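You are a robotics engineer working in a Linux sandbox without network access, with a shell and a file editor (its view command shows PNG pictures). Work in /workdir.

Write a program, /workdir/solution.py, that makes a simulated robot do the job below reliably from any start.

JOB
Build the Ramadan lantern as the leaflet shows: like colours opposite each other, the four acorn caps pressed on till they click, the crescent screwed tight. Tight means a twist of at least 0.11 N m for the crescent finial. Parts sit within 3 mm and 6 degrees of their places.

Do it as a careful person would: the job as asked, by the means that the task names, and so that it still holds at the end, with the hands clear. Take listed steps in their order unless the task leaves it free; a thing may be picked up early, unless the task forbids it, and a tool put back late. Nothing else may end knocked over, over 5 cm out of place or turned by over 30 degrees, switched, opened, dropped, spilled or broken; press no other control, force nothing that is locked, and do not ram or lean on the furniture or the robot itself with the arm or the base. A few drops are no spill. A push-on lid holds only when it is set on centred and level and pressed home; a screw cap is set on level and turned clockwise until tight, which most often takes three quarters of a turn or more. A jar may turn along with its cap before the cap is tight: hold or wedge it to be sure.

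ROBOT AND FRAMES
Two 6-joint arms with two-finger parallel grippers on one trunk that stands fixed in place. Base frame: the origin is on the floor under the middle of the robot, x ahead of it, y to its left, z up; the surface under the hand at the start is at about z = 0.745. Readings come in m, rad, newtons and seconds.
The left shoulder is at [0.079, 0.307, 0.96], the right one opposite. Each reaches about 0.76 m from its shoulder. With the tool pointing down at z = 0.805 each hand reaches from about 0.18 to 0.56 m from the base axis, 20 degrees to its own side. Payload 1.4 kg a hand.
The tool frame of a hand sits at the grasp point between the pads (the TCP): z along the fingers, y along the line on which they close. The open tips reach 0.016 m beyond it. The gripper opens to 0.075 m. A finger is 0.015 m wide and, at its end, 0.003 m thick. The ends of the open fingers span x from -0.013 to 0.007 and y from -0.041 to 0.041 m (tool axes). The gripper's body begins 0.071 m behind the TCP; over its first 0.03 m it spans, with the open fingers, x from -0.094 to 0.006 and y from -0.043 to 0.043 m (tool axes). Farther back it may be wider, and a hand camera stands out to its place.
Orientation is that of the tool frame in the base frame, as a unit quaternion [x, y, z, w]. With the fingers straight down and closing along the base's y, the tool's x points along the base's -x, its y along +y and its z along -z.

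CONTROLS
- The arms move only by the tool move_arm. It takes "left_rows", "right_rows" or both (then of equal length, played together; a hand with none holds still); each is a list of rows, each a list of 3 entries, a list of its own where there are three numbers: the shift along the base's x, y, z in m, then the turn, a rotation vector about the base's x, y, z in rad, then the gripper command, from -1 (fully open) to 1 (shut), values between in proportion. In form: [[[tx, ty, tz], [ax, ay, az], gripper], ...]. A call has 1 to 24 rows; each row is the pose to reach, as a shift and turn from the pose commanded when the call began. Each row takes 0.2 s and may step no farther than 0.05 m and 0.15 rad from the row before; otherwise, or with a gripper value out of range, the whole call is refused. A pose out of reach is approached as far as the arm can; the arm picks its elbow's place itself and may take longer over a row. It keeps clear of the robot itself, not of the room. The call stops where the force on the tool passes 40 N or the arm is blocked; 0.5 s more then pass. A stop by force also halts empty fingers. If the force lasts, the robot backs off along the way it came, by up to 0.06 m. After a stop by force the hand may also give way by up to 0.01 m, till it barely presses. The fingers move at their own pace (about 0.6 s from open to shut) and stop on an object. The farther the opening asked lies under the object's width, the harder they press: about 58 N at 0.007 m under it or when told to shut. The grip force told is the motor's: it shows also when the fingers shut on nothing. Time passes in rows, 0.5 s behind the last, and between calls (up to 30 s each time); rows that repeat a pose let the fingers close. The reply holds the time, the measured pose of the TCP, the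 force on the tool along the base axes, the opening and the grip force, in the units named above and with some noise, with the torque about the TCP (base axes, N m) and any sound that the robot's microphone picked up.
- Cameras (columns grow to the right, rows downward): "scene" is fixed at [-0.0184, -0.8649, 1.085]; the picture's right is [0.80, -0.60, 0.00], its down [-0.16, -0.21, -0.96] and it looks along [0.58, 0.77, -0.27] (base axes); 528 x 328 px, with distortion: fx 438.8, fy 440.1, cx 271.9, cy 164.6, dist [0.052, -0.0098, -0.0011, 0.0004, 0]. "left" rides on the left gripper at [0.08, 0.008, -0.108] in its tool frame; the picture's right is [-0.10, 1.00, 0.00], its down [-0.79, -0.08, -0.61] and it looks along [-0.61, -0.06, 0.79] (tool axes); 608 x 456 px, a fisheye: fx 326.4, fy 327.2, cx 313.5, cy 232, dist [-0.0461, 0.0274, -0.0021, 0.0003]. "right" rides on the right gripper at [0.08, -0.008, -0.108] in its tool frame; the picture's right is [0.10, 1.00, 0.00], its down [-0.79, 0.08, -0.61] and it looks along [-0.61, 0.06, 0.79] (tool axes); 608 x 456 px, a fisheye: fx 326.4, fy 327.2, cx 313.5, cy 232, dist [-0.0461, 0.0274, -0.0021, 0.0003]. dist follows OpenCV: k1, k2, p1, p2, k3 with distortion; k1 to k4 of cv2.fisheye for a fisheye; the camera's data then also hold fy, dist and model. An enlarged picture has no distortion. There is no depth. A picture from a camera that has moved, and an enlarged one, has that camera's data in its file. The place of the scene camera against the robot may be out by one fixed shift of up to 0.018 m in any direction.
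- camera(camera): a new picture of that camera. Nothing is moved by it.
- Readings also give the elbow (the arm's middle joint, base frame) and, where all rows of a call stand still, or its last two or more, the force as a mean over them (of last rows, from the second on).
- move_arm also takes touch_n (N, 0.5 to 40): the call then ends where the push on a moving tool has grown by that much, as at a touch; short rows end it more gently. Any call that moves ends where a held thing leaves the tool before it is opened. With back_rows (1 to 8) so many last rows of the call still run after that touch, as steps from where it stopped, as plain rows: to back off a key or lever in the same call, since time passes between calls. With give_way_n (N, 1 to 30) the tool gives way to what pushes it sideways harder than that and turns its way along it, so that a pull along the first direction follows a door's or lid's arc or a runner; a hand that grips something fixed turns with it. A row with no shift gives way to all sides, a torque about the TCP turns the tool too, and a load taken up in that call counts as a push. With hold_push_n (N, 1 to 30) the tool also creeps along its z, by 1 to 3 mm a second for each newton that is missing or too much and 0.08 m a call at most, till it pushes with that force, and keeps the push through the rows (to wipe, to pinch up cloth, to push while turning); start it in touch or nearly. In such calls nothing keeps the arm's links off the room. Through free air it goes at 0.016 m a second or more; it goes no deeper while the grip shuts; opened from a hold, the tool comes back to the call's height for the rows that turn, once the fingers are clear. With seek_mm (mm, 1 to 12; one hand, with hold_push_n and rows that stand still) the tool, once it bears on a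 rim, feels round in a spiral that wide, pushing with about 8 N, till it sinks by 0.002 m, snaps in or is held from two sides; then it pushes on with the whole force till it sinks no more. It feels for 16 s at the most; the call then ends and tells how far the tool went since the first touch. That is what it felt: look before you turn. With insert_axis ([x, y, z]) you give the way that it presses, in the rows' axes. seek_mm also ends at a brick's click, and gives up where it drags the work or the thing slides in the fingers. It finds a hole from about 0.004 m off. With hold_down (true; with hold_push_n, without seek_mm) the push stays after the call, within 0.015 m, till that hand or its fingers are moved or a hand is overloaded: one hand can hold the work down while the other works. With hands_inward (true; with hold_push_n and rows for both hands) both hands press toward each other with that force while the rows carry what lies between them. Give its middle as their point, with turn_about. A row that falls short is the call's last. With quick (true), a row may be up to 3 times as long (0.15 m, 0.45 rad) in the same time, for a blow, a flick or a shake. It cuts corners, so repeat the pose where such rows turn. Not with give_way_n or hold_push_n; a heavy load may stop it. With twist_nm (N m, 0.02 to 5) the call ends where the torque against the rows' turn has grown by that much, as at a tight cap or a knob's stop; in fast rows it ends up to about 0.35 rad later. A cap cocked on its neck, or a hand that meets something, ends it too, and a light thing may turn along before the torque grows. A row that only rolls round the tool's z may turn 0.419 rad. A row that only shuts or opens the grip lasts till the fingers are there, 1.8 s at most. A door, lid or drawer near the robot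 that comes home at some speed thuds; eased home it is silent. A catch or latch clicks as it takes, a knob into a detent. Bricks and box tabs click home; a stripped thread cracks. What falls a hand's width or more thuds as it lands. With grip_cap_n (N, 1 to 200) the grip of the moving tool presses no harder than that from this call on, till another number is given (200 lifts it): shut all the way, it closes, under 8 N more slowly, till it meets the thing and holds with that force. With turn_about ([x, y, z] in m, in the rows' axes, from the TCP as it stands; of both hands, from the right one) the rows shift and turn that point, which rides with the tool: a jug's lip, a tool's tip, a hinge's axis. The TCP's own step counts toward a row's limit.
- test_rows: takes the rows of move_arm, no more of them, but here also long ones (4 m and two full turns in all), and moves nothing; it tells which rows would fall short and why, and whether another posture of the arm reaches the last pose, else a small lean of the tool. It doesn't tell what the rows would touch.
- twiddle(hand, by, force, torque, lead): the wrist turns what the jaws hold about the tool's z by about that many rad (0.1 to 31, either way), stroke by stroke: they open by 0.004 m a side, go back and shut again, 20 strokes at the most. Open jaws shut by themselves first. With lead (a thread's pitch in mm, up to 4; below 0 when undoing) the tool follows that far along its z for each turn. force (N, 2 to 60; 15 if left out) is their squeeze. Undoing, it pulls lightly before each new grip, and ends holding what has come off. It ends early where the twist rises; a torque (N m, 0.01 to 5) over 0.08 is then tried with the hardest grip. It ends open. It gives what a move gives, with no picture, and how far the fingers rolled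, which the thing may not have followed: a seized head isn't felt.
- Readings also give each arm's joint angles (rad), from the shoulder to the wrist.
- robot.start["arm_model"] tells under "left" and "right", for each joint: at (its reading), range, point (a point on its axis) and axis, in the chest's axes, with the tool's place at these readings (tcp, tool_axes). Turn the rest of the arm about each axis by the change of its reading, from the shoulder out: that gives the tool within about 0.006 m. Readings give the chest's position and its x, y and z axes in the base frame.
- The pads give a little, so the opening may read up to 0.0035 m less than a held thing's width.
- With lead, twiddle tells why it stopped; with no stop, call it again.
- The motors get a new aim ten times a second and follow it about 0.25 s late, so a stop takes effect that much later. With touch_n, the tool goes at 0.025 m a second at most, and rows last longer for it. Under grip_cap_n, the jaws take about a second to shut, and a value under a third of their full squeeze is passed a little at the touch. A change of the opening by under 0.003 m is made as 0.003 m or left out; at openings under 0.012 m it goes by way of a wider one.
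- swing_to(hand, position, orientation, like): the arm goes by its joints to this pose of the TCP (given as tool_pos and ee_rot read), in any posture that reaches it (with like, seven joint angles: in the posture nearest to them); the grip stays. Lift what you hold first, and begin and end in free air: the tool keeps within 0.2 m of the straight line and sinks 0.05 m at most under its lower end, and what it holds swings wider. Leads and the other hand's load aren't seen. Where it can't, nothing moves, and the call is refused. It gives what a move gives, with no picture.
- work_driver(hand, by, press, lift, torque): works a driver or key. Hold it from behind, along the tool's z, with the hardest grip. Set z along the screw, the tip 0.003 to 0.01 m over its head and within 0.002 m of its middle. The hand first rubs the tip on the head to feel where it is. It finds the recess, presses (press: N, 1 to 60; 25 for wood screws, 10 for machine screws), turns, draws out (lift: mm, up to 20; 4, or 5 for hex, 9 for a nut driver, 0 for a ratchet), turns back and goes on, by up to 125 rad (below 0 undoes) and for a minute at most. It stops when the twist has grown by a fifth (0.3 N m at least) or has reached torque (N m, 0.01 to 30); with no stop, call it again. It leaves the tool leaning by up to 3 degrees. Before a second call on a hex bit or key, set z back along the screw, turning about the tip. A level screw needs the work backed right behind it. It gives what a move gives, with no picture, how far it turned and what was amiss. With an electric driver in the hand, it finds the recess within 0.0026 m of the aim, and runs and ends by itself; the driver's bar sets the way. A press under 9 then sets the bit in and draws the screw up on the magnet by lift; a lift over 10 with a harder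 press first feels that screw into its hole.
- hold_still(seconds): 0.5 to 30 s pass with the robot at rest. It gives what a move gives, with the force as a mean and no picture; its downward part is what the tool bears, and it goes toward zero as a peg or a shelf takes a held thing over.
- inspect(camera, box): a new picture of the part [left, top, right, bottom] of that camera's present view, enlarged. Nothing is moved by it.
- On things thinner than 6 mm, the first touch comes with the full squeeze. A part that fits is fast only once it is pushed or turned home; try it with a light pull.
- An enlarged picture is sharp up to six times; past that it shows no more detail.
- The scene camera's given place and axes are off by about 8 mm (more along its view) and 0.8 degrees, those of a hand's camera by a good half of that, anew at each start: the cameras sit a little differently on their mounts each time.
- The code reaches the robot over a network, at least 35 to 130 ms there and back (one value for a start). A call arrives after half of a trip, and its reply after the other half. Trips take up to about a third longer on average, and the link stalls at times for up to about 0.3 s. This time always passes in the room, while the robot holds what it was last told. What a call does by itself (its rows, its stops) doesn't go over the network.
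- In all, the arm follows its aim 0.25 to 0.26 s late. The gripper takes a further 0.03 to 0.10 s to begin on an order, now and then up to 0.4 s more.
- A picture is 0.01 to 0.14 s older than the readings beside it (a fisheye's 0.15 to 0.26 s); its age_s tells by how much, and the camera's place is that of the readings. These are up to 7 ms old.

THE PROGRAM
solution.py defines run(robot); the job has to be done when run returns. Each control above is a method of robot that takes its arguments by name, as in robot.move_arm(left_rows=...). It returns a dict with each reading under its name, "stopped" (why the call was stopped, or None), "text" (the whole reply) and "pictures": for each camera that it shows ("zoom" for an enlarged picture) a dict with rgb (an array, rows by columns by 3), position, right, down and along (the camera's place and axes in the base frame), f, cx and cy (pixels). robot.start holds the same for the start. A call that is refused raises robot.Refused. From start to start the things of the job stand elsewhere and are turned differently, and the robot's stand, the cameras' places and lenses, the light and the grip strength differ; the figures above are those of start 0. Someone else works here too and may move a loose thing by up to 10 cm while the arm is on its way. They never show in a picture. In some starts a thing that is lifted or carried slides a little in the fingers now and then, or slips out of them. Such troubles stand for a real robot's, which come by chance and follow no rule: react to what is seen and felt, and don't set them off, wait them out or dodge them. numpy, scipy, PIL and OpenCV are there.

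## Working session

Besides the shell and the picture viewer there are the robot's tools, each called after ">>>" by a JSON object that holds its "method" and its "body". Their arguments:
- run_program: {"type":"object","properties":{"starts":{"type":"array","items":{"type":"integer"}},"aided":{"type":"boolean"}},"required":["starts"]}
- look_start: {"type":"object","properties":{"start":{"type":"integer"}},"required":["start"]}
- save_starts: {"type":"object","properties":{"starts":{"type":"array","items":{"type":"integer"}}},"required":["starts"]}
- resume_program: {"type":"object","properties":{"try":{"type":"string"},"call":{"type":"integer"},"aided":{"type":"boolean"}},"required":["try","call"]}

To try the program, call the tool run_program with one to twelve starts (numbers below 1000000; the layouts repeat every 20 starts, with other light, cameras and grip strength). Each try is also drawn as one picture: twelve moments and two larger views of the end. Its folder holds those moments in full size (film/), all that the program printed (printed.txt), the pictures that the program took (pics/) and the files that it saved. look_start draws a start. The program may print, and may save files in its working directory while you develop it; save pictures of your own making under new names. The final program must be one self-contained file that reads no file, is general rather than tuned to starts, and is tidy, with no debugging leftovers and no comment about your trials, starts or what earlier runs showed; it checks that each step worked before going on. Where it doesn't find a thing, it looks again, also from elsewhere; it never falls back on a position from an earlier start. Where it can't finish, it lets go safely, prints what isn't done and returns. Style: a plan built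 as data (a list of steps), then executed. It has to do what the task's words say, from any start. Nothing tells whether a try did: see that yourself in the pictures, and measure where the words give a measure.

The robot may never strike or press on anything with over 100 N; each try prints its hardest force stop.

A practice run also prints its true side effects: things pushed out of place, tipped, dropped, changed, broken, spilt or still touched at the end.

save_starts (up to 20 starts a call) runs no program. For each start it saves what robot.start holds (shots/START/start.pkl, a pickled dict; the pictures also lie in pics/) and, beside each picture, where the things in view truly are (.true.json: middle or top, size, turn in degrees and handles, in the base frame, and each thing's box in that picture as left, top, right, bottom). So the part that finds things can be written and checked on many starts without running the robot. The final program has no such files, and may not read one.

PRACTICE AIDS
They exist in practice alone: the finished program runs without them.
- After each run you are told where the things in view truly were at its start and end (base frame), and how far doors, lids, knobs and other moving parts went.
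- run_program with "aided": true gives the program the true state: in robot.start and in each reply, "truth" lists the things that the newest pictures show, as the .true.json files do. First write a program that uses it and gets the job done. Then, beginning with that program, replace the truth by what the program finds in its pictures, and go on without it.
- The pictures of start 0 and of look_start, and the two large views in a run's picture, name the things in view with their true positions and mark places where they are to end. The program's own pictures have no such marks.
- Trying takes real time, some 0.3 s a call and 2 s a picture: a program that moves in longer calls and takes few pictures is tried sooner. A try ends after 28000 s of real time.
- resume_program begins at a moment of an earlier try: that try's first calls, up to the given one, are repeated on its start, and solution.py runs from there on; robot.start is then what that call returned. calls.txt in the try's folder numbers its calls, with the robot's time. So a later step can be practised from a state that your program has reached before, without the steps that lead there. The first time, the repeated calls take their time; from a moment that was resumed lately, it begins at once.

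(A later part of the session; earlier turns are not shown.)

```bash
cd /workdir && cat src/85_build.py src/90_plan.py
```

```text
# ---------------------------------------------------------------------------- building

ATTEMPTS = 10
EASY_REACH = 0.28
BASE_FRICTION = 7.0
BASE_TRAIL = 0.08
PRESS_FORCES = (10, 16, 22, 28, 33, 37)
TIGHT = 0.25
PITCH = 0.8 * MM
MOST_STROKES = 40
STROKE_STEP = 0.035


@dataclass
class Step:
    """One step of the plan. A part's seat is in the lantern's frame; the heights are in millimetres over the seat."""
    text: str
    action: object
    kind: Kind = None
    seat: np.ndarray = None
    entries: tuple = ()      # where the part has to find its way into or onto something
    clear: float = 0.0       # where it is clear of the lantern


def drawn(pose, pulls):
    """The base's pose(s) once its first rod has been shifted so, and how far askew it is pulled. It swings in behind the rod."""
    rod = apply(pose, np.array([ROD_OFFSET, ROD_OFFSET, 0]) * MM)
    askew = wrapped(yaw_of(pose) + np.pi / 4 - np.arctan2(pulls[..., 1], pulls[..., 0]))
    left = 2 * np.arctan(np.tan(askew / 2) * np.exp(-np.linalg.norm(pulls, axis=-1) / BASE_TRAIL))
    return shift(pulls[..., 0], pulls[..., 1]) @ about(rod, turn(Z, left - askew)) @ pose, np.abs(askew)


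class Builder(Handler):
    """Carries out the steps of the plan."""

    @property
    def holder(self):
        return next((arm for arm in self.arms if arm.held), None)

    def carry_out(self, step):
        """Does a step; where something goes wrong, it takes stock and tries again."""
        lost = False
        for attempt in range(ATTEMPTS):
            self.whim = 0.5 * attempt
            try:
                if attempt:
                    lost |= self.free_hands()
                    if step.kind and self.taken(step.seat):
                        return
                    if lost and self.lantern is not None:
                        self.look_for(step)
                    lost = False
                    if self.holder and (attempt >= 3 or self.holder.grip.rough):
                        self.set_aside(self.holder)
                return step.action(self, step)
            except Trouble as trouble:
                print(f"While trying to {step.text}: {trouble}")
                lost |= isinstance(trouble, Lost)
        raise Trouble(f"{ATTEMPTS} tries have failed")

    def look_for(self, step):
        """Looks round. A part that is nowhere on the table will be looked for at its seat."""
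        self.look_round()
        if step.kind and not self.holder and not self.perched:
            if sum(thing.kind is step.kind for thing in self.loose + self.built) < step.kind.count:
                self.loose.append(Thing(step.kind, self.lantern @ step.seat))

    def stand_back(self):
        """Puts down what the hands still hold, and parks them."""
        self.free_hands()
        if self.holder:
            self.set_aside(self.holder)
        if self.active:
            self.park(self.active)

    def free_hands(self):
        """Gets the hands out from among the things after a mishap. Returns whether a part has been dropped."""
        dropped = False
        for arm in self.arms:
            if arm.held and arm.width < EMPTY:
                arm.held, arm.weight, dropped = None, 0.0, True
            if arm.way_out is not None:
                arm.relax()
                if not arm.held and not arm.gap:
                    arm.set_gap(max(arm.grip.opening, arm.width + 10 * MM))
                self.withdraw(arm)
            if not arm.command_known:
                arm.take_command()
        return dropped

    def look_over(self, step):
        self.get_bearings()

    # the base

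    def plan_drag(self):
        """How to draw the base nearer to both shoulders, as (hold on a rod, the rod's shift); None if it is near enough."""
        ideal = np.array([SHOULDER_X + EASY_REACH, 0])
        obstacles = self.obstacles(self.arms[0], [BASE])
        least = min(obstacles.clearance(BASE.shape, self.lantern) - 1.5 * MM, 6 * MM)
        pulls = np.mgrid[-0.24:0.1:0.01, -0.16:0.17:0.01].reshape(2, -1).T
        options = []
        for pose in BASE.alike(self.lantern):
            takes = self.holds(BASE.grips, pose[None], lifts(0.08))
            ends, askew = drawn(pose, pulls)
            misses = np.linalg.norm(ends[:, :2, 3] - ideal, axis=1) + 0.012 * askew
            useful = (misses < np.linalg.norm(pose[:2, 3] - ideal) - 0.02) & (askew < 1.5) & self.table.holds(ends[:, :3, 3], 0.09)
            options += [(miss, pull, takes) for miss, pull in zip(misses[useful], pulls[useful]) if takes]
        for _, pull, takes in sorted(options, key=lambda option: option[0]):
            pose = takes[0].pose
            way = drawn(pose, np.linspace(pull, pull / 6, 6))[0]
            if obstacles.clearance(BASE.shape, way[0]) > 12 * MM and all(obstacles.clearance(BASE.shape, each) > least for each in way):
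                take = best_pair(takes, self.holds(BASE.grips, pose[None], shift(*pull) @ lifts(0.08), [BASE], takes))[1]
                if take:
                    return take, pull
        return None

    def slide_base(self, step):
        """Draws the base by one of its rods to where both hands reach all of it."""
        for _ in range(3):
            plan = self.plan_drag()
            if plan is None:
                break
            self.drag(*plan)
        self.lantern = turned_like(self.lantern, np.eye(4))

    def drag(self, take, pull):
        arm, before = take.arm, self.lantern
        tool = self.clasp(take, BASE, 0.08)
        force = BASE_FRICTION * unit([*pull, 0])
        arm.glide(tool, rest=0, push=force)
        arm.glide(shift(*pull) @ tool, 6 * MM, 3, force)
        arm.relax()
        arm.set_gap(24 * MM)
        self.lantern = drawn(take.pose, (arm.tool - tool)[:2, 3])[0] @ inverse(take.pose) @ before
        self.withdraw(arm)
        self.locate_lantern(arm, [self.lantern])

    # the parts

    def line_up(self, step, seats):
        """Fetches the part and brings it just over one of the seats. Returns the arm, and its tool's pose with the part seated."""
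        seats, moves = np.concatenate([step.kind.alike(seat) for seat in seats]), lifts(step.clear * MM)
        if not self.holder:
            self.fetch(step.kind, self.lantern @ seats, moves)
        arm = self.holder
        seat = inverse(self.lantern) @ self.carry(arm, self.lantern @ seats, moves, step.clear * MM)
        self.check_hold(arm)
        if step.kind.flat:
            self.watch_hold(arm)
        for within in (2.5, 0.9):
            tool = self.sight_lantern(arm)[0] @ seat @ inverse(arm.held.pose)
            if arm.aim[2, 3] - tool[2, 3] > (step.entries[0] + 40) * MM:
                arm.settle(shift(z=(step.clear - 12) * MM) @ tool, 2 * MM)
            arm.settle(shift(z=step.entries[0] * MM + HOVER) @ tool, within * MM)
            if within > 1:
                self.check_hold(arm)
        return arm, tool

    def insert(self, step):
        """Puts a part into its seat from above."""
        if self.perched and self.seated(step):
            return
        arm, tool = self.line_up(step, [step.seat])
        for entry in step.entries:
            if arm.aim[2, 3] - tool[2, 3] > (entry + 8) * MM:
                arm.glide(shift(z=(entry + 2) * MM) @ tool, 5 * MM, 2)
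            tool = self.feel_down(arm, tool, entry * MM, min(3.5, entry / 2) * MM, None if entry == step.entries[0] else 1)
        if step.entries[-1] > 6:
            arm.glide(shift(z=2 * MM) @ tool, 5 * MM, 0, LIGHT_PUSH)
            self.feel_down(arm, tool, 4 * MM, 1.5 * MM, 1)
        self.release(arm)
        self.check_seat(arm, step)

    def perch(self, step):
        """Stands a cap loosely on its rod, or on the handiest bare one if the hand that picks it up cannot reach its own."""
        bare = [rod for rod in turn(Z, np.arange(4) * np.pi / 2) @ step.seat if not self.taken(rod)]
        arm, tool = self.line_up(step, [step.seat] if self.perched or self.within_reach(step) else bare)
        self.feel_down(arm, tool, step.entries[0] * MM, 3.5 * MM)
        self.release(arm)

    def stands_on_pin(self, step):
        """Looks whether the part stands upright on its pin, and returns the part's pose in the lantern's frame if it does."""
        if self.perched and not self.holder:
            fit = self.locate(self.perched)
            pose = inverse(self.sight_lantern(self.active)[0]) @ fit.pose
            off = apply(inverse(step.seat), step.kind.middle(pose)) - step.kind.centre
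            if np.linalg.norm(off[:2]) < 5 * MM and off[2] < (step.entries[0] + 1) * MM and pose[2, 2] > 0.9:
                return pose
        return None

    def onto_pin(self, step, put_on):
        """Has the part put on till it is seen to stand on its pin, and returns its pose in the lantern's frame."""
        pose = self.stands_on_pin(step)
        for _ in range(2):
            if pose is None:
                put_on(step)
                pose = self.stands_on_pin(step)
        if pose is None:
            raise Trouble(f"the {step.kind.name} does not stay on its pin")
        return pose

    def press_on(self, step):
        """Stands a cap on its rod, takes it anew from above and presses it down till it clicks."""
        for arm in self.arms:
            arm.heard = ""
        self.onto_pin(step, self.perch)
        holds = self.holds(PRESSING_GRIPS, self.lantern @ CAP.alike(step.seat), lifts(PICK_HEIGHT), [self.perched])
        if not holds:
            raise Trouble(f"the {step.kind.name} cannot be reached from above")
        hold = min(holds, key=lambda hold: hold.cost + hold.grip.cost)
        arm = hold.arm
        tool = self.clasp(replace(hold, pose=shift(z=2 * MM) @ hold.pose), CAP, PICK_HEIGHT)
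        try:
            for force in PRESS_FORCES:
                if not self.clicked:
                    arm.glide(shift(z=-2 * MM) @ tool, rest=2, push=-force * UP)
            arm.glide(arm.aim, rest=0)
        finally:
            if self.clicked:
                self.book(step)
            self.unclasp(arm)
        if self.perched:
            raise Trouble(f"the {step.kind.name} does not click")

    @property
    def clicked(self):
        heard = " ".join(arm.heard for arm in self.arms)
        return heard.count("snap") + heard.count("click") > heard.count("pop")

    def taken(self, seat):
        return any(np.allclose(seat[:3, 3], thing.pose[:3, 3]) for thing in self.built)

    def within_reach(self, step):
        """Whether the arm that has the part, or is nearest to it, can easily bring it to its seat."""
        arms = [self.holder] if self.holder else [self.nearest_arm(thing.middle) for thing in self.loose if thing.kind is step.kind]
        holds = self.holds(SIDE_GRIPS, self.lantern @ step.kind.alike(step.seat), lifts(step.clear * MM))
        return any(hold.arm in arms and hold.cost < 1.8 for hold in holds)

    def screw_on(self, step):
        """Stands the crescent on its stud and turns it clockwise, stroke by stroke, till a fresh grip finds it tight."""
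        pose = self.onto_pin(step, self.start_thread)
        yaw, height = yaw_of(pose), pose[2, 3] - step.seat[2, 3]
        for _ in range(MOST_STROKES):
            turned, stopped = self.stroke(shift(z=np.clip(height, 0, 5 * MM)) @ step.seat @ turn(Z, yaw))
            yaw, height = yaw - turned, height - PITCH * turned / (2 * np.pi)
            if stopped and turned < 12 * DEG and self.seated(replace(step, seat=step.seat @ turn(Z, yaw))):
                return
        raise Trouble(f"the {step.kind.name} does not get tight")

    def start_thread(self, step):
        """Sets the crescent on its stud with a wiggle and a little turn, till a light pull shows that the thread has caught."""
        arm, tool = self.line_up(step, [step.seat])
        for place in self.feelers(tool):
            arm.glide(shift(z=step.entries[0] * MM + HOVER) @ place, 2 * MM, 4)
            goal = shift(z=(step.entries[0] - 3) * MM) @ place
            arm.glide(goal, 2 * MM, 5, LIGHT_PUSH)
            turns = about(apply(goal, arm.held.pose[:3, 3]), turn(Z, np.linspace(0, -8 * DEG, len(WIGGLE))))
            arm.shake_through(WIGGLE @ turns @ goal, 4)
            rest = arm.tool
            arm.glide(shift(z=rest[2, 3] + 6 * MM - goal[2, 3]) @ arm.aim, 2 * MM, 6)
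            if arm.tool[2, 3] < rest[2, 3] + 3 * MM:
                arm.glide(rest, 2 * MM, 5, LIGHT_PUSH)
                return self.release(arm)
        raise Trouble(f"the {step.kind.name} does not catch on its thread")

    def stroke(self, pose):
        """Turns the crescent, which has that pose on the lantern, as far as a hand can.

        Returns how far it has gone, and whether the twist has stopped it.
        """
        poses, thing = self.lantern @ CRESCENT.alike(pose), self.perched
        for angle in np.arange(150, 29, -15) * DEG:
            turns = about(poses[0, :3, 3], turn(Z, np.linspace(0, -angle, 7)))
            holds = self.holds(TURNING_GRIPS, poses, np.concatenate([turns, shift(z=PICK_HEIGHT) @ turns[[0, -1]]]), [thing])
            if holds:
                break
        else:
            raise Trouble("no hand can turn the crescent")
        hold = min(holds, key=lambda hold: hold.cost + hold.grip.cost)
        arm = hold.arm
        tool = self.clasp(hold, CRESCENT, PICK_HEIGHT)
        try:
            arm.glide(tool, rest=3, push=2 * LIGHT_PUSH)
            axis = (tool @ inverse(hold.grip.pose))[:3, 3]
            stopped = arm.twist(about(axis, turn(Z, -np.arange(0, angle, STROKE_STEP))) @ tool, TIGHT)
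        finally:
            turned = -difference(arm.tool, tool)[5]
            thing.pose = self.lantern @ pose @ turn(Z, -turned)
            self.unclasp(arm)
        return turned, stopped

    def seated(self, step):
        """Looks from another place whether the part on the lantern sits in its seat after all."""
        self.locate(self.perched)
        try:
            self.check_seat(self.active, step)
        except Trouble:
            return False
        return True

    def check_seat(self, arm, step):
        """Makes sure that the part which has been let go sits in its seat."""
        thing = self.perched
        lantern, picture = self.sight_lantern(arm)
        seat = min(lantern @ step.kind.alike(step.seat), key=lambda pose: np.abs(pose - thing.pose).sum())
        roots = spread(0.5, 0.5, 0.4, 1), spread(1.5, 4, 2, 3)
        fit = likeliest(picture, step.kind.shape, seat, roots, self.bodies(without=[thing]), step.kind.colour)
        off = difference(fit.pose, seat)
        if fit.quality < GOOD_FIT or np.linalg.norm(off[:2]) > 3 * MM or off[2] > 2.5 * MM:
            raise Trouble(f"the {step.kind.name} does not sit in its place")
        self.book(step)

    def book(self, step):
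        self.loose.remove(self.perched)
        self.built.append(Thing(step.kind, step.seat))
# ---------------------------------------------------------------------------- the plan

def seat(x, y, z, yaw=0):
    return shift(x * MM, y * MM, z * MM) @ turn(Z, yaw * DEG)


CORNERS = square(ROD_OFFSET)[[0, 3, 1, 2]]   # the far ones first
SIDES = ((RED_PANE, ROD_OFFSET, 0, 90), (RED_PANE, -ROD_OFFSET, 0, 90), (GREEN_PANE, 0, -ROD_OFFSET, 0), (GREEN_PANE, 0, ROD_OFFSET, 0))

PLAN = [
    Step("look over the table", Builder.look_over),
    Step("draw the base within reach", Builder.slide_base),
    Step("set the candle holder into the base", Builder.insert, HOLDER, seat(0, 0, 11.5), (5.5,), 128),
    Step("stand the candle in the holder", Builder.insert, CANDLE, seat(0, 0, 14.5), (15,), 125),
    *[Step(f"slide pillar {number} over its rod", Builder.insert, PILLAR, seat(x, y, 11.5), (107.5, 5.5), 128)
      for number, (x, y) in enumerate(CORNERS, 1)],
    *[Step(f"slide a {kind.name} into the grooves", Builder.insert, kind, seat(x, y, 17, yaw), (89.5,), 122)
      for kind, x, y, yaw in SIDES],
    Step("lay the top plate over the rods", Builder.insert, TOP, seat(0, 0, 106.5), (12.5,), 36),
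    *[Step(f"press acorn cap {number} onto its rod", Builder.press_on, CAP, seat(x, y, 109.5), (9.5,), 34)
      for number, (x, y) in enumerate(CORNERS, 1)],
    Step("set the dome into the collar", Builder.insert, DOME, seat(0, 0, 113.5), (9,), 36),
    Step("screw the crescent onto the dome", Builder.screw_on, CRESCENT, seat(0, 0, 178.9), (7.8,), 28),
]


def run(robot):
    builder = Builder(robot)
    for number, step in enumerate(PLAN):
        try:
            builder.carry_out(step)
        except Trouble as trouble:
            print(f"Giving up, since {trouble}. Not done:", *[left.text for left in PLAN[number:]], sep="\n- ")
            break
    else:
        print("The lantern is built.")
    for _ in range(3):
        try:
            return builder.stand_back()
        except Trouble as trouble:
            print(f"While clearing the hands: {trouble}")
```

```bash
cd /workdir && cat src/70_bench.py
```

```text
# ---------------------------------------------------------------------------- the workplace

SURVEY_VIEWS = ((0.27, 0.34, 0, 0, 0), (0.40, 0.35, 0, 10, 0), (0.46, 0.33, 70, 0, -15),
                (0.45, 0.16, 20, 15, 0), (0.36, 0.02, 45, 12, 0), (0.30, 0.16, -35, 5, 0))
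SURVEY_HEIGHT = 1.0
PARKING = (0.23, 0.34, 0, 0, 0)
NARROW_GAP = 16 * MM
OPEN_HAND = gripper_shape(FULL_GAP)
KEEP_OUT = Shape().slab(ring(330, 12), 0, 135)
GOOD_FIT, SURE_FIT = 0.45, 0.58
ARM_DRIFT = spread(1.0, 0.5, 0.2, 0.4) ** 2


@dataclass(eq=False)
class Thing:
    kind: Kind
    pose: np.ndarray

    @property
    def middle(self):
        return self.kind.middle(self.pose)


def high_pose(arm, x, out, inward, tilt, lean):
    """A pose high over the table, mirrored for the arm: out is toward its own side, inward the heading away from it."""
    return shift(x, -arm.side * out, SURVEY_HEIGHT) @ tool_frame(arm.side * inward * DEG, tilt * DEG, arm.side * lean * DEG)


def levelled(pose, height):
    return shift(*pose[:2, 3], height) @ turn(Z, yaw_of(pose))


def turned_like(base, model):
    """Of the poses of the base that are a quarter turn apart, the one that is turned most like the model."""
    return max(BASE.alike(base), key=lambda pose: pose[:2, 0] @ model[:2, 0])


def likeliest(picture, shape, guess, roots, others=(), colour=None, drops=()):
    """Fits a shape that is most likely near the guess (the first spread), but may be farther off (a second one).

    It may also have sunk by one of the drops. The fewer edges show, the clearer a less likely fit has to win.
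    """
    near, *rivals = [fit_shape(picture, shape, guess, root, others, colour, tries) for root, tries in zip(roots, (1, 3))]
    rivals += [fit_shape(picture, shape, shift(z=-drop) @ guess, roots[-1], others, colour) for drop in drops]
    rival = max(rivals, key=lambda fit: fit.quality, default=near)
    return rival if rival.quality > near.quality + 0.04 + 7 / (near.count + 10) else near


def fit_resting(picture, kind, guess, others, tries):
    """Fits a thing that rests on the table about there; one that does not rest in its usual way counts for less."""
    upright = guess[2, 2] > 0.99
    root = spread_about(shift(*kind.middle(guess)), guess, (6, 6, 0.7 if upright else 1.5), (0.4, 0.4, 12) if upright else (7, 7, 12))
    fit = fit_shape(picture, kind.shape, guess, root, others, kind.colour, tries)
    fit.quality -= 0.07 * kind.rests_oddly(guess)
    return fit


def about(point, rotation):
    """The move(s) that rotate about a point."""
    return shift(*point) @ rotation @ shift(*-point)


def surroundings(shape, pose, margin):
    """Points that span a placed shape with a margin around it."""
    corners = shape.corners[::1 + len(shape.corners) // 400]
    return (apply(pose, corners)[:, None] + margin * np.vstack([np.eye(3), -np.eye(3)])).reshape(-1, 3)


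class Bench:
    """The robot's arms and what they know of the table."""

    def __init__(self, robot):
        self.arms = [Arm(robot, "right"), Arm(robot, "left")]
        self.table = Table()
        self.lantern = None      # the pose of the base
        self.built = []          # the parts in the lantern, with poses in its frame
        self.loose = []
        self.fixtures = []
        self.active = None       # the arm that is not parked
        self.random = np.random.default_rng(0)
        self.whim = 0.0          # how much chance has a say in the choice of holds, so that tries differ

    # what is where

    def assembly(self):
        """The lantern as far as it is built, as a kind of thing."""
        shape = Shape().add(BASE.shape)
        for thing in self.built:
            shape.add(thing.kind.shape, thing.pose)
        return replace(BASE, shape=shape)

    def bodies(self, without=()):
        """The shapes and poses of all things on the table."""
        bodies = [(thing.kind.shape, thing.pose) for thing in self.loose if thing not in without]
        if self.lantern is not None and BASE not in without:
            bodies += [(BASE.shape, self.lantern)]
            bodies += [(thing.kind.shape, self.lantern @ thing.pose) for thing in self.built if thing not in without]
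        return bodies

    def on_lantern(self, point):
        return np.abs(apply(inverse(self.lantern), point)[:2]).max() < 60 * MM

    @property
    def perched(self):
        """The part that has been let go on the lantern and is not known to be in its seat, if there is one."""
        return next((thing for thing in self.loose if self.on_lantern(thing.middle)), None)

    def shift_lantern(self, pose):
        """Notes a new pose of the lantern, which takes along what is perched on it."""
        if self.perched:
            self.perched.pose = pose @ inverse(self.lantern) @ self.perched.pose
        self.lantern = pose

    def other(self, arm):
        return self.arms[arm is self.arms[0]]

    def obstacles(self, arm, without=()):
        robot = [(OPEN_HAND, high_pose(self.other(arm), *PARKING))]
        robot += [(ARM_STAND, shift(*each.model.stand[:3, 3])) for each in self.arms]
        fixtures = [each for each in self.fixtures if not any(each is other for other in without)]
        return Obstacles(self.table, self.bodies(without) + fixtures + robot)

    def nearest_arm(self, point):
        return min(self.arms, key=lambda arm: np.linalg.norm(point[:2] - arm.model.stand[:2, 3]))

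    @contextmanager
    def avoiding(self, *bodies):
        """Keeps the hands clear of some more bodies for a while."""
        self.fixtures += bodies
        try:
            yield
        finally:
            del self.fixtures[-len(bodies):]

    # getting about

    def move(self, arm, pose):
        """Takes the tool to a pose through free air."""
        goal = arm.model.joints(pose)
        way = find_way(arm, arm.shape, goal, self.obstacles(arm)) if joint_room(goal) > 0 else None
        if way is None:
            raise NoWay(f"there is no free way for the {arm.name} hand")
        arm.travel(way)
        if not arm.command_known:
            arm.take_command()

    def go(self, arm, pose, gap=None):
        """The same, once the other arm has got out of the way."""
        if self.active not in (None, arm):
            self.park(self.active)
        self.active = arm
        if gap is not None:
            arm.gap = gap
        self.move(arm, pose)

    def go_to_best(self, go, arm, postures, merits):
        """Goes to the best of the postures to which there is a way, and returns its number."""
        for index in np.argsort(-merits)[:6]:
            with suppress(NoWay):
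                go(arm, arm.model.tool(postures[index]))
                return index
        raise NoWay(f"there is no place for the {arm.name} hand to look from")

    def park(self, arm):
        self.go(arm, high_pose(arm, *PARKING))
        self.active = None

    def viewpoints(self, arm, target, distances, tilts, count, margin=25 * MM):
        """Postures, picked at random, from which the arm can look at the target."""
        draw = lambda low, high: self.random.uniform(low, high, 3000)
        poses = arm.viewpoint(target, draw(*distances), arm.bearing(target) + draw(-110, 110) * DEG,
                              draw(*tilts) * DEG, draw(-30, 30) * DEG, draw(10, 22) * DEG)
        obstacles, hand = self.obstacles(arm), arm.shape
        postures = arm.model.joints(poses[arm.model.room(poses) > 0.1])
        free = (joints for joints in postures if abs(joints[4]) < 1.0 and obstacles.room(arm, hand, joints) > margin)
        return np.array(list(itertools.islice(free, count))).reshape(-1, 6)

    # looking round

    def glance(self, arm, pose):
        """A list with a wide picture from that pose; an empty one if there is no way to it."""
        with suppress(NoWay):
            self.go(arm, pose, NARROW_GAP)
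            return [arm.look()]
        return []

    def overview(self, arm, scatter=0.0):
        """Wide pictures of the arm's half of the table."""
        pictures = []
        for view in SURVEY_VIEWS:
            pose = high_pose(arm, *view + scatter * self.random.uniform(-1, 1, 5) * (0.025, 0.025, 25, 8, 8))
            if arm.model.room(pose) > 0.02 and self.obstacles(arm).clearance(OPEN_HAND, pose) > 15 * MM:
                pictures += self.glance(arm, pose)
        return pictures

    def tray_views(self, arm):
        """Wide pictures of the trays on the arm's side, from places far apart."""
        pictures = []
        for pose, _ in self.table.trays:
            if arm is self.nearest_arm(pose[:3, 3]):
                with self.avoiding((KEEP_OUT, pose)):
                    tools = arm.model.tool(self.viewpoints(arm, pose[:3, 3], (0.27, 0.33), (-20, 30), 60))
                    eyes = (tools @ arm.model.mount)[:, :3, 3]
                    gaps = np.linalg.norm(eyes - eyes[:1], axis=1)
                    for _ in range(min(4, len(tools))):
                        best = gaps.argmax()
                        gaps = np.minimum(gaps if pictures else np.inf, np.linalg.norm(eyes - eyes[best], axis=1))
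                        pictures += self.glance(arm, tools[best])
        return pictures

    def map_table(self, pictures):
        """Finds the table, its trays and the leaflet. Returns the survey of what else is there."""
        survey = Survey(pictures)
        if survey.table is None:
            raise Trouble("the table is not in view")
        self.table = replace(survey.table, leaflets=[pose for _, pose in survey.find(LEAFLET, 1)])
        self.fixtures = self.table.rims + [(LEAFLET.shape, pose) for pose in self.table.leaflets]
        return Survey(pictures, self.table)

    def spot_lantern(self, survey):
        """A list with the lantern's rough pose; an empty one if it is not in view."""
        return [levelled(pose, TABLE_Z) for _, pose in survey.find(self.assembly(), 1)]

    def take_stock(self, survey):
        """Finds the parts that are not in the lantern yet."""
        survey.explain(self.assembly().shape, self.lantern)
        self.loose = [self.perched] if self.perched else []
        known = self.built + self.loose
        for kind in LARGEST_FIRST:
            for _, pose in survey.find(kind, kind.count - sum(thing.kind is kind for thing in known)):
                survey.explain(kind.shape, pose)
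                self.loose.append(Thing(kind, pose))

    def look_round(self):
        """Finds all things anew, from other places than before; with a part in one hand, only the lantern."""
        arms = sorted((arm for arm in self.arms if not arm.held), key=lambda arm: arm is not self.active)
        survey = Survey([picture for arm in arms for picture in self.overview(arm, 1.0) + self.tray_views(arm)], self.table)
        self.locate_lantern(arms[-1], [self.lantern] + self.spot_lantern(survey))
        if len(arms) == 2:
            self.take_stock(survey)

    def calibrate(self, arm):
        """Looks at the base from many sides, until the arm's errors are known."""
        arm.gap = FULL_GAP
        calibration = Calibration(arm, self.lantern)
        postures = self.viewpoints(arm, self.lantern[:3, 3] + [0, 0, 0.03], (0.22, 0.34), (-25, 55), 120)
        agreeing = 0
        for _ in range(min(18, len(postures))):
            doubts = calibration.doubts(postures)
            best = self.go_to_best(self.go, arm, postures, np.linalg.slogdet(doubts)[1] - np.abs(postures - arm.joints).max(1))
            postures = np.delete(postures, best, 0)
            picture = arm.look(surroundings(BASE.shape, self.lantern, 15 * MM))
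            fit = fit_shape(picture, BASE.shape, self.lantern, np.linalg.cholesky(doubts[best] + 4 * VIEW_NOISE))
            if fit.quality > 0.55:
                agreeing = calibration.add(picture, fit)
            if agreeing >= 10:
                break
        if agreeing < 8:
            raise Trouble(f"the {arm.name} arm's views of the base do not agree")

    def square_up(self):
        """Moves the frame of the map, which the first sight of the base has set, to lie square to the shoulders."""
        right, left = (arm.model.stand[:2, 3] for arm in self.arms)
        move = shift(SHOULDER_X) @ turn(Z, np.arctan2(*(left - right))) @ shift(*-(left + right) / 2)
        self.lantern = move @ self.lantern
        for arm in self.arms:
            errors = arm.model.errors.copy()
            errors[4] = difference(move @ arm.model.stand, arm.shoulder)
            arm.model = arm.model.with_errors(errors)

    def get_bearings(self):
        for arm in self.arms:
            arm.take_command()
        self.park(self.arms[1])
        pictures = {arm: self.overview(arm) for arm in self.arms}
        spots = self.spot_lantern(self.map_table(sum(pictures.values(), [])))
        if not spots:
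            raise Trouble("the base is not in view")
        self.lantern = spots[0]
        for arm in self.arms[::-1]:
            pictures[arm] += self.tray_views(arm)
            with self.avoiding((KEEP_OUT, self.lantern)):
                self.calibrate(arm)
        self.square_up()
        for arm in self.arms:
            for picture in pictures[arm]:
                picture.place(arm.model)
        self.take_stock(self.map_table(sum(pictures.values(), [])))
        self.fixtures += [(STANDS[thing.kind], thing.pose) for thing in self.loose if thing.kind in STANDS and thing.pose[2, 2] > 0.9]

    # looking closely

    def examine(self, arm, kind, pose, others, anew=False):
        """Goes where the thing shows well, nearby or (anew) far from here, and fits it there; the pose need only be rough."""
        middle, size = kind.middle(pose), np.ptp(kind.shape.corners, axis=0).max()
        if self.active not in (None, arm):
            self.park(self.active)
        postures = self.viewpoints(arm, middle, (0.18 + 0.4 * size, 0.21 + 0.6 * size), (-15, 35), 12)
        shown = np.array([len(Picture(arm.lens, arm.model, joints, 0.0, arm.gap).edges(kind.shape, pose, others)[0])
                          for joints in postures])
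        merits = shown / (shown.max(initial=0) + 1) + (0.3 if anew else -0.1) * np.abs(postures - arm.joints).max(1)
        self.go_to_best(self.go, arm, postures, merits)
        picture = arm.look(surroundings(kind.shape, pose, 14 * MM))
        if kind.name != BASE.name and self.on_lantern(middle):
            roots = spread_about(shift(*middle), pose, (2, 2, 2), (2, 2, 4)), spread_about(shift(*middle), pose, (4, 4, 5), (8, 8, 15))
            guesses = pose @ turn(Z, np.arange(0, anew * kind.period + 0.01, 30 * DEG))
            return max((likeliest(picture, kind.shape, guess, roots, others, kind.colour) for guess in guesses), key=Fit.merit)
        guesses = kind.ways_to_rest([*middle[:2], self.table.floor(middle)], yaw_of(pose))
        return max((fit_resting(picture, kind, guess, others, 1 + 6 // len(guesses)) for guess in guesses), key=Fit.merit)

    def locate(self, thing):
        """Looks at a loose thing closely, and once more if the first look leaves a doubt. If it is not there, it is struck off."""
        there = self.nearest_arm(thing.middle), thing.kind, thing.pose, self.bodies(without=[thing])
        fit = self.examine(*there)
        if fit.quality < SURE_FIT:
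            fit = max(fit, self.examine(*there, anew=True), key=Fit.merit)
        if fit.quality < GOOD_FIT:
            self.loose.remove(thing)
            raise Lost(f"the {thing.kind.name} is not where it was")
        thing.pose = fit.pose
        return fit

    def locate_lantern(self, arm, guesses):
        """Looks closely for the lantern at one rough pose after the other."""
        assembly = self.assembly()
        with self.avoiding(*[(assembly.shape, guess) for guess in guesses]):
            for anew, guess in itertools.product((False, True), guesses):
                fit = self.examine(arm, assembly, turned_like(guess, self.lantern), self.bodies(without=[BASE]), anew)
                if fit.quality > GOOD_FIT:
                    return self.shift_lantern(turned_like(levelled(fit.pose, TABLE_Z), self.lantern))
        raise Lost("the lantern is not where it was")

    def sight_lantern(self, arm, focus=None, in_front=()):
        """The lantern's pose as the arm's camera sees it now; focus is the world points to enlarge."""
        shape = self.assembly().shape
        picture = arm.look(surroundings(shape, self.lantern, 3 * MM) if focus is None else focus)
        others = self.bodies(without=[BASE]) + list(in_front)
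        others += [(each.held.kind.shape, each.tool @ each.held.pose) for each in self.arms if each.held]
        fit = likeliest(picture, shape, self.lantern, (spread(1.2, 0.4, 0.15, 0.6), spread(5, 0.7, 0.2, 3)), others)
        if fit.quality < GOOD_FIT:
            raise Lost("the lantern is not where it was")
        self.lantern = levelled(fit.pose, TABLE_Z)
        return fit.pose, picture
```

```bash
cd /workdir && cat src/57_kinds.py src/60_room.py; cat dev/dry.py
```

```text
# ---------------------------------------------------------------------------- the parts

@dataclass(eq=False)
class Grip:
    """The tool's pose in a part's frame, with the part's width there and how far out on the pads it lies."""
    pose: np.ndarray
    width: float
    pad: float
    cost: float = 0.0
    rough: bool = False      # the part may swivel in it, so it only serves to move the part to a better place

    @property
    def opening(self):
        return min(FULL_GAP, max(self.width + 13 * MM, 18 * MM))

    def closed_on(self, width):
        """Whether fingers that have shut to this width have the part between them."""
        least = self.width / 3 if self.rough else self.width - 3.5 * MM
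        return max(least, EMPTY) < width < self.width + (8 if self.rough else 2.5) * MM

    @cached_property
    def fingers(self):
        return fingers_shape(self.opening)


def grips(contact, width, pad, tilts, best=0, across=0, cost=0.0):
    """Grips on one point of a part, from several tilts; the fingers close along its y, turned by across."""
    return [Grip(shift(*np.array(contact) * MM) @ tool_frame(across * DEG, tilt * DEG) @ shift(z=-pad * MM),
                 width * MM, pad * MM, cost + abs(tilt - best) / 100) for tilt in tilts]


def oblique_grips(shape, orientation, contact, angles):
    """Rough grips on a small part that lies so, closing at these angles to its axis.

    Half of them are set back a little, for a part that lies against something.
    """
    found = []
    headings = {(half + sign * angle) % 360 for half in (0, 180) for sign in (1, -1) for angle in angles}
    for heading, setback in itertools.product(sorted(headings), (0, 3)):
        frame = shift(*np.array(contact) * MM) @ inverse(orientation) @ turn(Z, heading * DEG) @ shift(setback * MM)
        points = apply(inverse(frame), shape.skin)
        across = points[np.abs(points[:, X]) < 7 * MM, Y]
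        for tilt in (-20, 0, 20, 40):
            pad = (11 + abs(tilt) / 16) * MM
            pose = frame @ shift(y=(across.min() + across.max()) / 2) @ tool_frame(0, tilt * DEG) @ shift(z=-pad)
            found.append(Grip(pose, np.ptp(across), pad, 0.6 + setback / 10, rough=True))
    return found


@dataclass(eq=False)
class Kind:
    """A kind of thing. It looks the same after a turn by period about its z (0: after any turn)."""
    name: str
    colour: int
    shape: Shape
    period: float
    count: int
    spacing: float
    rests: list
    grips: list = field(default_factory=list)
    weight: float = 0.0
    reversible: bool = False
    usual_rests: int = 1     # so many of the rests, from the first on, are common
    rough_grips: list = field(default_factory=list)

    @cached_property
    def centre(self):
        return (self.shape.corners.min(0) + self.shape.corners.max(0)) / 2

    @cached_property
    def flat(self):
        return np.ptp(self.shape.corners, axis=0).min() < 4 * MM

    def middle(self, pose):
        return apply(pose, self.centre)

    def ways_to_rest(self, place, yaw=0.0):
        """The poses in which the thing can rest at a place, a twelfth of a turn apart."""
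        spans = [max(self.period, 0.01) if rest[2, 2] > 0.99 else 2 * np.pi for rest in self.rests]
        return np.concatenate([shift(*place) @ turn(Z, yaw + wrapped(np.arange(0, span - 0.005, 30 * DEG), span)) @ rest
                               for rest, span in zip(self.rests, spans)])

    def rests_oddly(self, pose):
        return all(abs(pose[2, 2] - rest[2, 2]) > 0.5 for rest in self.rests[:self.usual_rests])

    def alike(self, pose):
        """The poses in which the thing fills the same room. Among those of a round one are the level ones."""
        if not self.period:
            pose = pose @ turn(Z, np.arctan2(pose[2, 1], pose[2, 0]))
        poses = pose @ turn(Z, np.arange(0, 2 * np.pi - 0.01, self.period or 15 * DEG))
        if self.reversible:
            poses = np.concatenate([poses, poses @ shift(*2 * self.centre) @ turn(X, np.pi)])
        return poses


def resting(shape, orientation):
    """The pose in which a shape, turned so, lies on the plane z = 0 around the origin."""
    corners = apply(orientation, shape.corners)
    low, high = corners.min(0), corners.max(0)
    return shift(-(low[0] + high[0]) / 2, -(low[1] + high[1]) / 2, -low[2]) @ orientation


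def part(name, colour, shape, period, count, spacing, orientations, all_grips, weight, **traits):
    rests = [resting(shape, each) for each in orientations]
    return Kind(name, colour, shape, period * DEG, count, spacing * MM, rests, all_grips, weight, **traits)


UPRIGHT, LYING, PROPPED = np.eye(4), turn(X, 90 * DEG), turn(X, 100 * DEG)
LEAFLET = Kind("leaflet", PALE, leaflet_shape(), 80 * DEG, 1, 0.2, [turn(Z, -40 * DEG)])   # it faces the robot
BASE = Kind("base", BRASS, base_shape(), np.pi / 2, 1, 0.1, [UPRIGHT],
            [grip for across in range(0, 360, 45) for grip in grips((ROD_OFFSET, ROD_OFFSET, 75), 4.8, 2, (0, 15, 30), across=across)])
HOLDER = part("candle holder", BRASS, holder_shape(), 0, 1, 30, [UPRIGHT],
              grips((0, 0, 14.5), 40, 11.5, range(-30, 46, 5)), 0.7)
CANDLE = part("candle", PALE, candle_shape(), 0, 1, 25, [UPRIGHT, LYING],
              grips((0, 0, 37), 30, 8, range(-30, 71, 10)) + grips((0, 0, 25), 30, 8, (-105, -90, -75, 90, 105), cost=1), 0.35)
PILLAR = part("pillar", BRASS, pillar_shape(), 90, 4, 16, [UPRIGHT, LYING],
              grips((0, 0, 82), 15.6, 4, range(-20, 51, 10)) + grips((0, 0, 82), 15.6, 12, (65, 75, 85))
              + [grip for z in (47.5, 82) for grip in grips((0, 0, z), 15.6, 12, (-105, -90, -75, 90, 105), cost=1)], 1.4, reversible=True)
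PANE_GRIPS = grips((0, 0, 76), 3, 5, range(10, 41, 5))   # less tilt would put a finger on a rod
RED_PANE = part("red pane", RED, pane_shape(), 180, 2, 40, [UPRIGHT, LYING], PANE_GRIPS, 0.3, reversible=True)
GREEN_PANE = part("green pane", GREEN, RED_PANE.shape, 180, 2, 40, [UPRIGHT, LYING], PANE_GRIPS, 0.3, reversible=True)
TOP = part("top plate", BRASS, top_shape(), 90, 1, 80, [UPRIGHT],
           grips((0, 0, 11.5), 55.8, 10.5, range(-20, 41, 10)), 0.8)
PRESSING_GRIPS = grips((0, 0, 9), 14.9, 12, range(-10, 31, 10))
SIDE_GRIPS = grips((0, 0, 9), 14.9, 12, range(60, 131, 5), best=70)
CAP = part("acorn cap", BRASS, cap_shape(), 0, 4, 13, [LYING, UPRIGHT],
           PRESSING_GRIPS + SIDE_GRIPS + grips((0, 0, 9), 14.9, 12, range(-130, -49, 10), best=-55, cost=0.5)
           + grips((0, 0, 9), 14.9, 14.5, (-110, -90, -70, 70, 90, 110), cost=1), 0.1,
           rough_grips=oblique_grips(cap_shape(), LYING, (0, 0, 9), (0, 15, 45, 60, 75, 90)))   # held corner to corner, it would pop out
DOME = part("dome", BRASS, dome_shape(), 90, 1, 40, [UPRIGHT],
            grips((0, 0, 10), 58, 10, range(-20, 41, 10)), 0.8)
TURNING_GRIPS = [grips((0, 0, 22.5 + tilt / 15), 5, 14, [tilt])[0] for tilt in range(0, 71, 10)]
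CRESCENT = part("crescent", BRASS, crescent_shape(), 180, 1, 25, [PROPPED, UPRIGHT],
                TURNING_GRIPS + grips((0, 0, 6), 16.9, 12, range(80, 141, 5), best=90, across=90)
                + grips((0, 0, 6), 16.9, 12, range(-130, -59, 5), best=-65, across=90, cost=0.3), 0.2, usual_rests=2,
                rough_grips=oblique_grips(crescent_shape(), PROPPED, (0, 0, 6), (45, 60, 75, 90)))
STANDS = {PILLAR: PEG, RED_PANE: RACK, GREEN_PANE: RACK}
LARGEST_FIRST = (TOP, DOME, RED_PANE, GREEN_PANE, PILLAR, HOLDER, CANDLE, CRESCENT, CAP)
# ---------------------------------------------------------------------------- keeping clear

FAR = 30 * MM
NO_PAIR = (np.inf, None, None)
WRIST_RADIUS = 48 * MM
BODY_EDGE = np.array([0.16, 0.91])   # the robot lets no hand come both nearer and lower than this
RAIL = np.array(list(itertools.product((-94, -60, -25, 6), (-43, 0, 43), (-88, -63)))) * MM
FOREARM = Shape().slab(rectangle(-110, 50, -50, 50), -50, 330)
ARM_STAND = Shape().slab(ring(70, 12), -70, 50).slab(rectangle(-60, 85, -300, 300), -220, -65)


class Obstacles:
    """What a moving hand has to keep clear of: the table top, the room beside the table, and the given bodies."""

    def __init__(self, table, bodies):
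        self.table = table
        self.clouds = [apply(pose, shape.skin) for shape, pose in bodies]
        self.lows = np.array([cloud.min(0) for cloud in self.clouds]).reshape(-1, 3)
        self.highs = np.array([cloud.max(0) for cloud in self.clouds]).reshape(-1, 3)

    def within(self, low, high):
        near = np.flatnonzero(((self.highs > low) & (self.lows < high)).all(1))
        points = np.vstack([np.zeros((0, 3))] + [self.clouds[index] for index in near])
        return points[((points > low) & (points < high)).all(1)]

    def headroom(self, body, tool):
        corners = apply(tool, body.corners)
        return (corners[:, 2] - self.table.floor(corners)).min()

    def clearance(self, body, tool):
        """The least distance, up to FAR, of a body in the tool's frame from all but the table top."""
        corners = apply(tool, body.corners)
        least = min(FAR, self.table.left + 0.015 - corners[:, 1].max(), corners[:, 1].min() - self.table.right + 0.015)
        points = apply(inverse(tool), self.within(corners.min(0) - FAR, corners.max(0) + FAR))
        for planes, ends in body.blocks if len(points) else ():
            near = points[((points > ends.min(0) - least) & (points < ends.max(0) + least)).all(1)]
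            if len(near):
                least = min(least, (near @ planes[:, :3].T + planes[:, 3]).max(1).min())
        return least

    def arm_clearance(self, arm, joints):
        """The same for the wrist and the forearm, and for the hand's rail from the robot's body."""
        elbow, pitch, wrist = arm.model.frames(joints)[2:5, :3, 3]
        centres = np.array([wrist, pitch, 0.7 * pitch + 0.3 * elbow])
        least = min(FAR + WRIST_RADIUS, self.table.left + 0.015 - centres[:, 1].max(), centres[:, 1].min() - self.table.right + 0.015)
        points = self.within(centres.min(0) - FAR - WRIST_RADIUS, centres.max(0) + FAR + WRIST_RADIUS)
        if len(points):
            least = min(least, np.linalg.norm(points[:, None] - centres, axis=2).min())
        beyond = apply(arm.nominal(joints), RAIL)[:, [X, Z]] - BODY_EDGE
        return min(least - WRIST_RADIUS, beyond.max(1).min())

    def room(self, arm, body, joints):
        """The least distance of the whole hand and forearm from anything."""
        tool = arm.model.frames(joints)[-1]
        return min(self.clearance(body, tool), self.headroom(body, tool), self.arm_clearance(arm, joints))


def rise(arm, joints, height):
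    """Postures that lift the tool by that height, drawing it back where the arm would not reach."""
    tool = arm.model.tool(joints)
    inward = unit(arm.shoulder[:2, 3] - tool[:2, 3])
    heights = np.arange(0.02, height + 0.001, 0.02)
    backs = np.arange(0, 0.2, 0.01)[:, None]
    postures = arm.model.joints(shift(backs * inward[0], backs * inward[1], heights) @ tool) if len(heights) else np.zeros((1, 0, 6))
    first = (postures[..., 2] > min(0.65, joints[2])).argmax(0)
    return np.vstack([joints, postures[first, np.arange(len(heights))].clip(JOINT_LOW + 0.02, JOINT_HIGH - 0.02)])


def find_way(arm, body, goal, obstacles):
    """Postures that lead to the goal posture, over or round whatever is in between; None if there is no way."""
    ups, downs = rise(arm, arm.goal, 0.22), rise(arm, goal, 0.22)
    ends = [obstacles.room(arm, body, joints) for joints in (arm.goal, goal)]
    random = np.random.default_rng(0)
    heights = sorted(itertools.product((0, 2, 4, 6, 8, 11), repeat=2), key=sum)
    for trial in range(len(heights) + 400):
        up, down = heights[trial] if trial < len(heights) else random.integers(0, 8, 2)
        via = np.zeros((0, 6))
        if trial >= len(heights):
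            via = (ups[up] + downs[down]) / 2 + random.normal(size=(1, 6)) * min(0.6, trial / 400)
        way = np.vstack([ups[:up + 1], via.clip(JOINT_LOW + 0.1, JOINT_HIGH - 0.1), downs[down::-1]])
        if not joint_room(way[1:]).min() > -0.01:
            continue
        lengths = np.r_[0, np.cumsum(np.linalg.norm(np.diff(way, axis=0) * [0.45, 0.45, 0.35, 0.25, 0.2, 0.12], axis=1))]
        marks = np.linspace(0, lengths[-1], int(lengths[-1] / 0.015) + 2)
        samples = np.stack([np.interp(marks, lengths, way[:, j]) for j in range(6)], 1)
        growth = 0.1 if trial < len(heights) else 0.05
        needed = np.minimum(np.minimum(ends[0] + growth * marks, ends[1] + growth * marks[::-1]) - 4 * MM, 24 * MM)
        if all(obstacles.room(arm, body, samples[i]) > needed[i] for i in random.permutation(len(marks))):
            return way[1:]
    return None


@dataclass(eq=False)
class Hold:
    """One way to have a part in the hand at a place."""
    cost: float
    arm: Arm
    grip: Grip
    pose: np.ndarray

    @property
    def tool(self):
        return self.pose @ self.grip.pose


def lifts(height):
    """Moves that raise a pose by up to that height."""
    return shift(z=np.linspace(0, height, int(height / 0.022) + 2))


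def best_hold(arm, grip, poses, moves, obstacles, slack=0.0, bias=0.0):
    """The easiest hold on a part in any of these poses that allows all the moves; None if there is none."""
    tools = moves[:, None] @ poses @ grip.pose
    postures = solve_joints(inverse(arm.model.stand) @ tools) - arm.model.errors[0]
    rooms = joint_room(postures).min(0) + 15 * slack
    costs = bias + 0.05 / rooms.clip(0.01) + 0.2 * postures[0, :, 4] ** 2 + 3 * np.abs(tools[0, :, 2, 1])
    best = None
    for index in sorted(np.flatnonzero((rooms > 0.06) & (tools[0, :, 2, 2] < 0.3)), key=costs.__getitem__):
        if best and costs[index] + 0.3 > best.cost:
            break
        fingers = palm = FAR
        for tool, joints in zip(tools[:, index], postures[:, index]):
            fingers = min(fingers, obstacles.headroom(grip.fingers, tool) * 3 + 2 * MM + slack)
            palm = min(palm, obstacles.headroom(PALM, tool))
            if fingers > 0.7 * MM and palm > 4 * MM:
                fingers = min(fingers, obstacles.clearance(grip.fingers, tool) + slack)
                palm = min(palm, obstacles.clearance(PALM, tool) + slack, obstacles.arm_clearance(arm, joints) + slack)
            if fingers < 0.7 * MM or palm < 4 * MM:
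                break
        else:
            cost = costs[index] + 1.5 * MM / fingers + 7 * MM / palm
            if not best or cost < best.cost:
                best = Hold(cost, arm, grip, poses[index])
    return best


def best_pair(takes, gives):
    """The cheapest two holds with the same arm and grip, as (cost, take, give)."""
    pairs = [(take.cost + give.cost + take.grip.cost, take, give) for take in takes for give in gives
             if take.arm is give.arm and take.grip is give.grip]
    return min(pairs, key=lambda pair: pair[0], default=NO_PAIR)
"""dry.py RUN... : runs the plan from state01 on an ideal robot with ideal sight (planning logic only)"""
import sys; sys.path.insert(0,'/workdir/dev')
import harness
from harness import *
import core,os
os.makedirs('/tmp/dry',exist_ok=True);os.chdir('/tmp/dry')
B=[None];TW=[0]
def play(s,commands,**o):
    before=s.joints;b=B[0];s.command=commands[-1];s.joints=s.goal.copy();s.heard+=' snap' if s.push[2]<-9 else '';NOW[0]+=.2*len(commands)+.6
    if s.push[2]<-.5 and s.push[2]>-3: s.joints=s.model.joints(shift(z=-.0015)@s.aim)
    if sys._getframe(4).f_code.co_name=='start_thread' and not s.push[2] and s.aim[2,3]>s.model.tool(before)[2,3]+.003: s.joints=before
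    s.width=s.gap if s.gap>0 else s.held_width
    if o.get('twist_nm'):
        TW[0]+=len(commands)*.035
        if TW[0]>8: s.joints=s.goal=before;return 'twist'
Arm.play=play
Arm.take_command=lambda s:None
def look(s,points=None): return Picture(s.lens,s.model,s.joints,s.command-s.joints,s.width)
Arm.look=look
rng=np.random.default_rng(0)
def fit(picture,shape,guess,root,others=(),colour=None,tries=3):
    who=sys._getframe(1).f_code.co_name;q=.8
    if who=='fit_resting': guess=sys._getframe(3).f_locals['pose']
    return Fit(guess,q,spread(.3,.3,.2,.2)**2,100)
core.fit_shape=fit;core.likeliest=harness._lk;Bench.examine=harness._ex
_shut=Handler.shut
def shut(s,arm,grip,kind): arm.held_width=grip.width;_shut(s,arm,grip,kind)
Handler.shut=shut
V=len(sys.argv)==2
def lg(*a):
    if V and str(a[0]).startswith(' >'): print(*a)
harness.log=lg
for run in sys.argv[1:]:
    b=load_state(f'/workdir/runs/{run}/state01.pkl',None);B[0]=b;[a.__dict__.update(held=None,grip=None,way_out=None) for a in b.arms];out=[];t00=time.time();NOW[0]=0
    for i,step in list(enumerate(PLAN))[1:]:
        t0=time.time()
        try: step.action(b,step)
        except Trouble as e:
            out.append(f'{i}:{e}');pass
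            for a in b.arms: a.held=a.way_out=None
            if step.seat is not None and step.action.__name__!='press':
                b.built.append(Thing(step.kind,step.seat))
                for t in b.loose:
                    if t.kind is step.kind: b.loose.remove(t);break
        if V: print(i,step.text,'%.1fs'%(time.time()-t0),'%.0f'%NOW[0])
    print(run,b.lantern[:2,3],'cpu %.0f sim %.0f'%(time.time()-t00,NOW[0]),out,flush=True)
```

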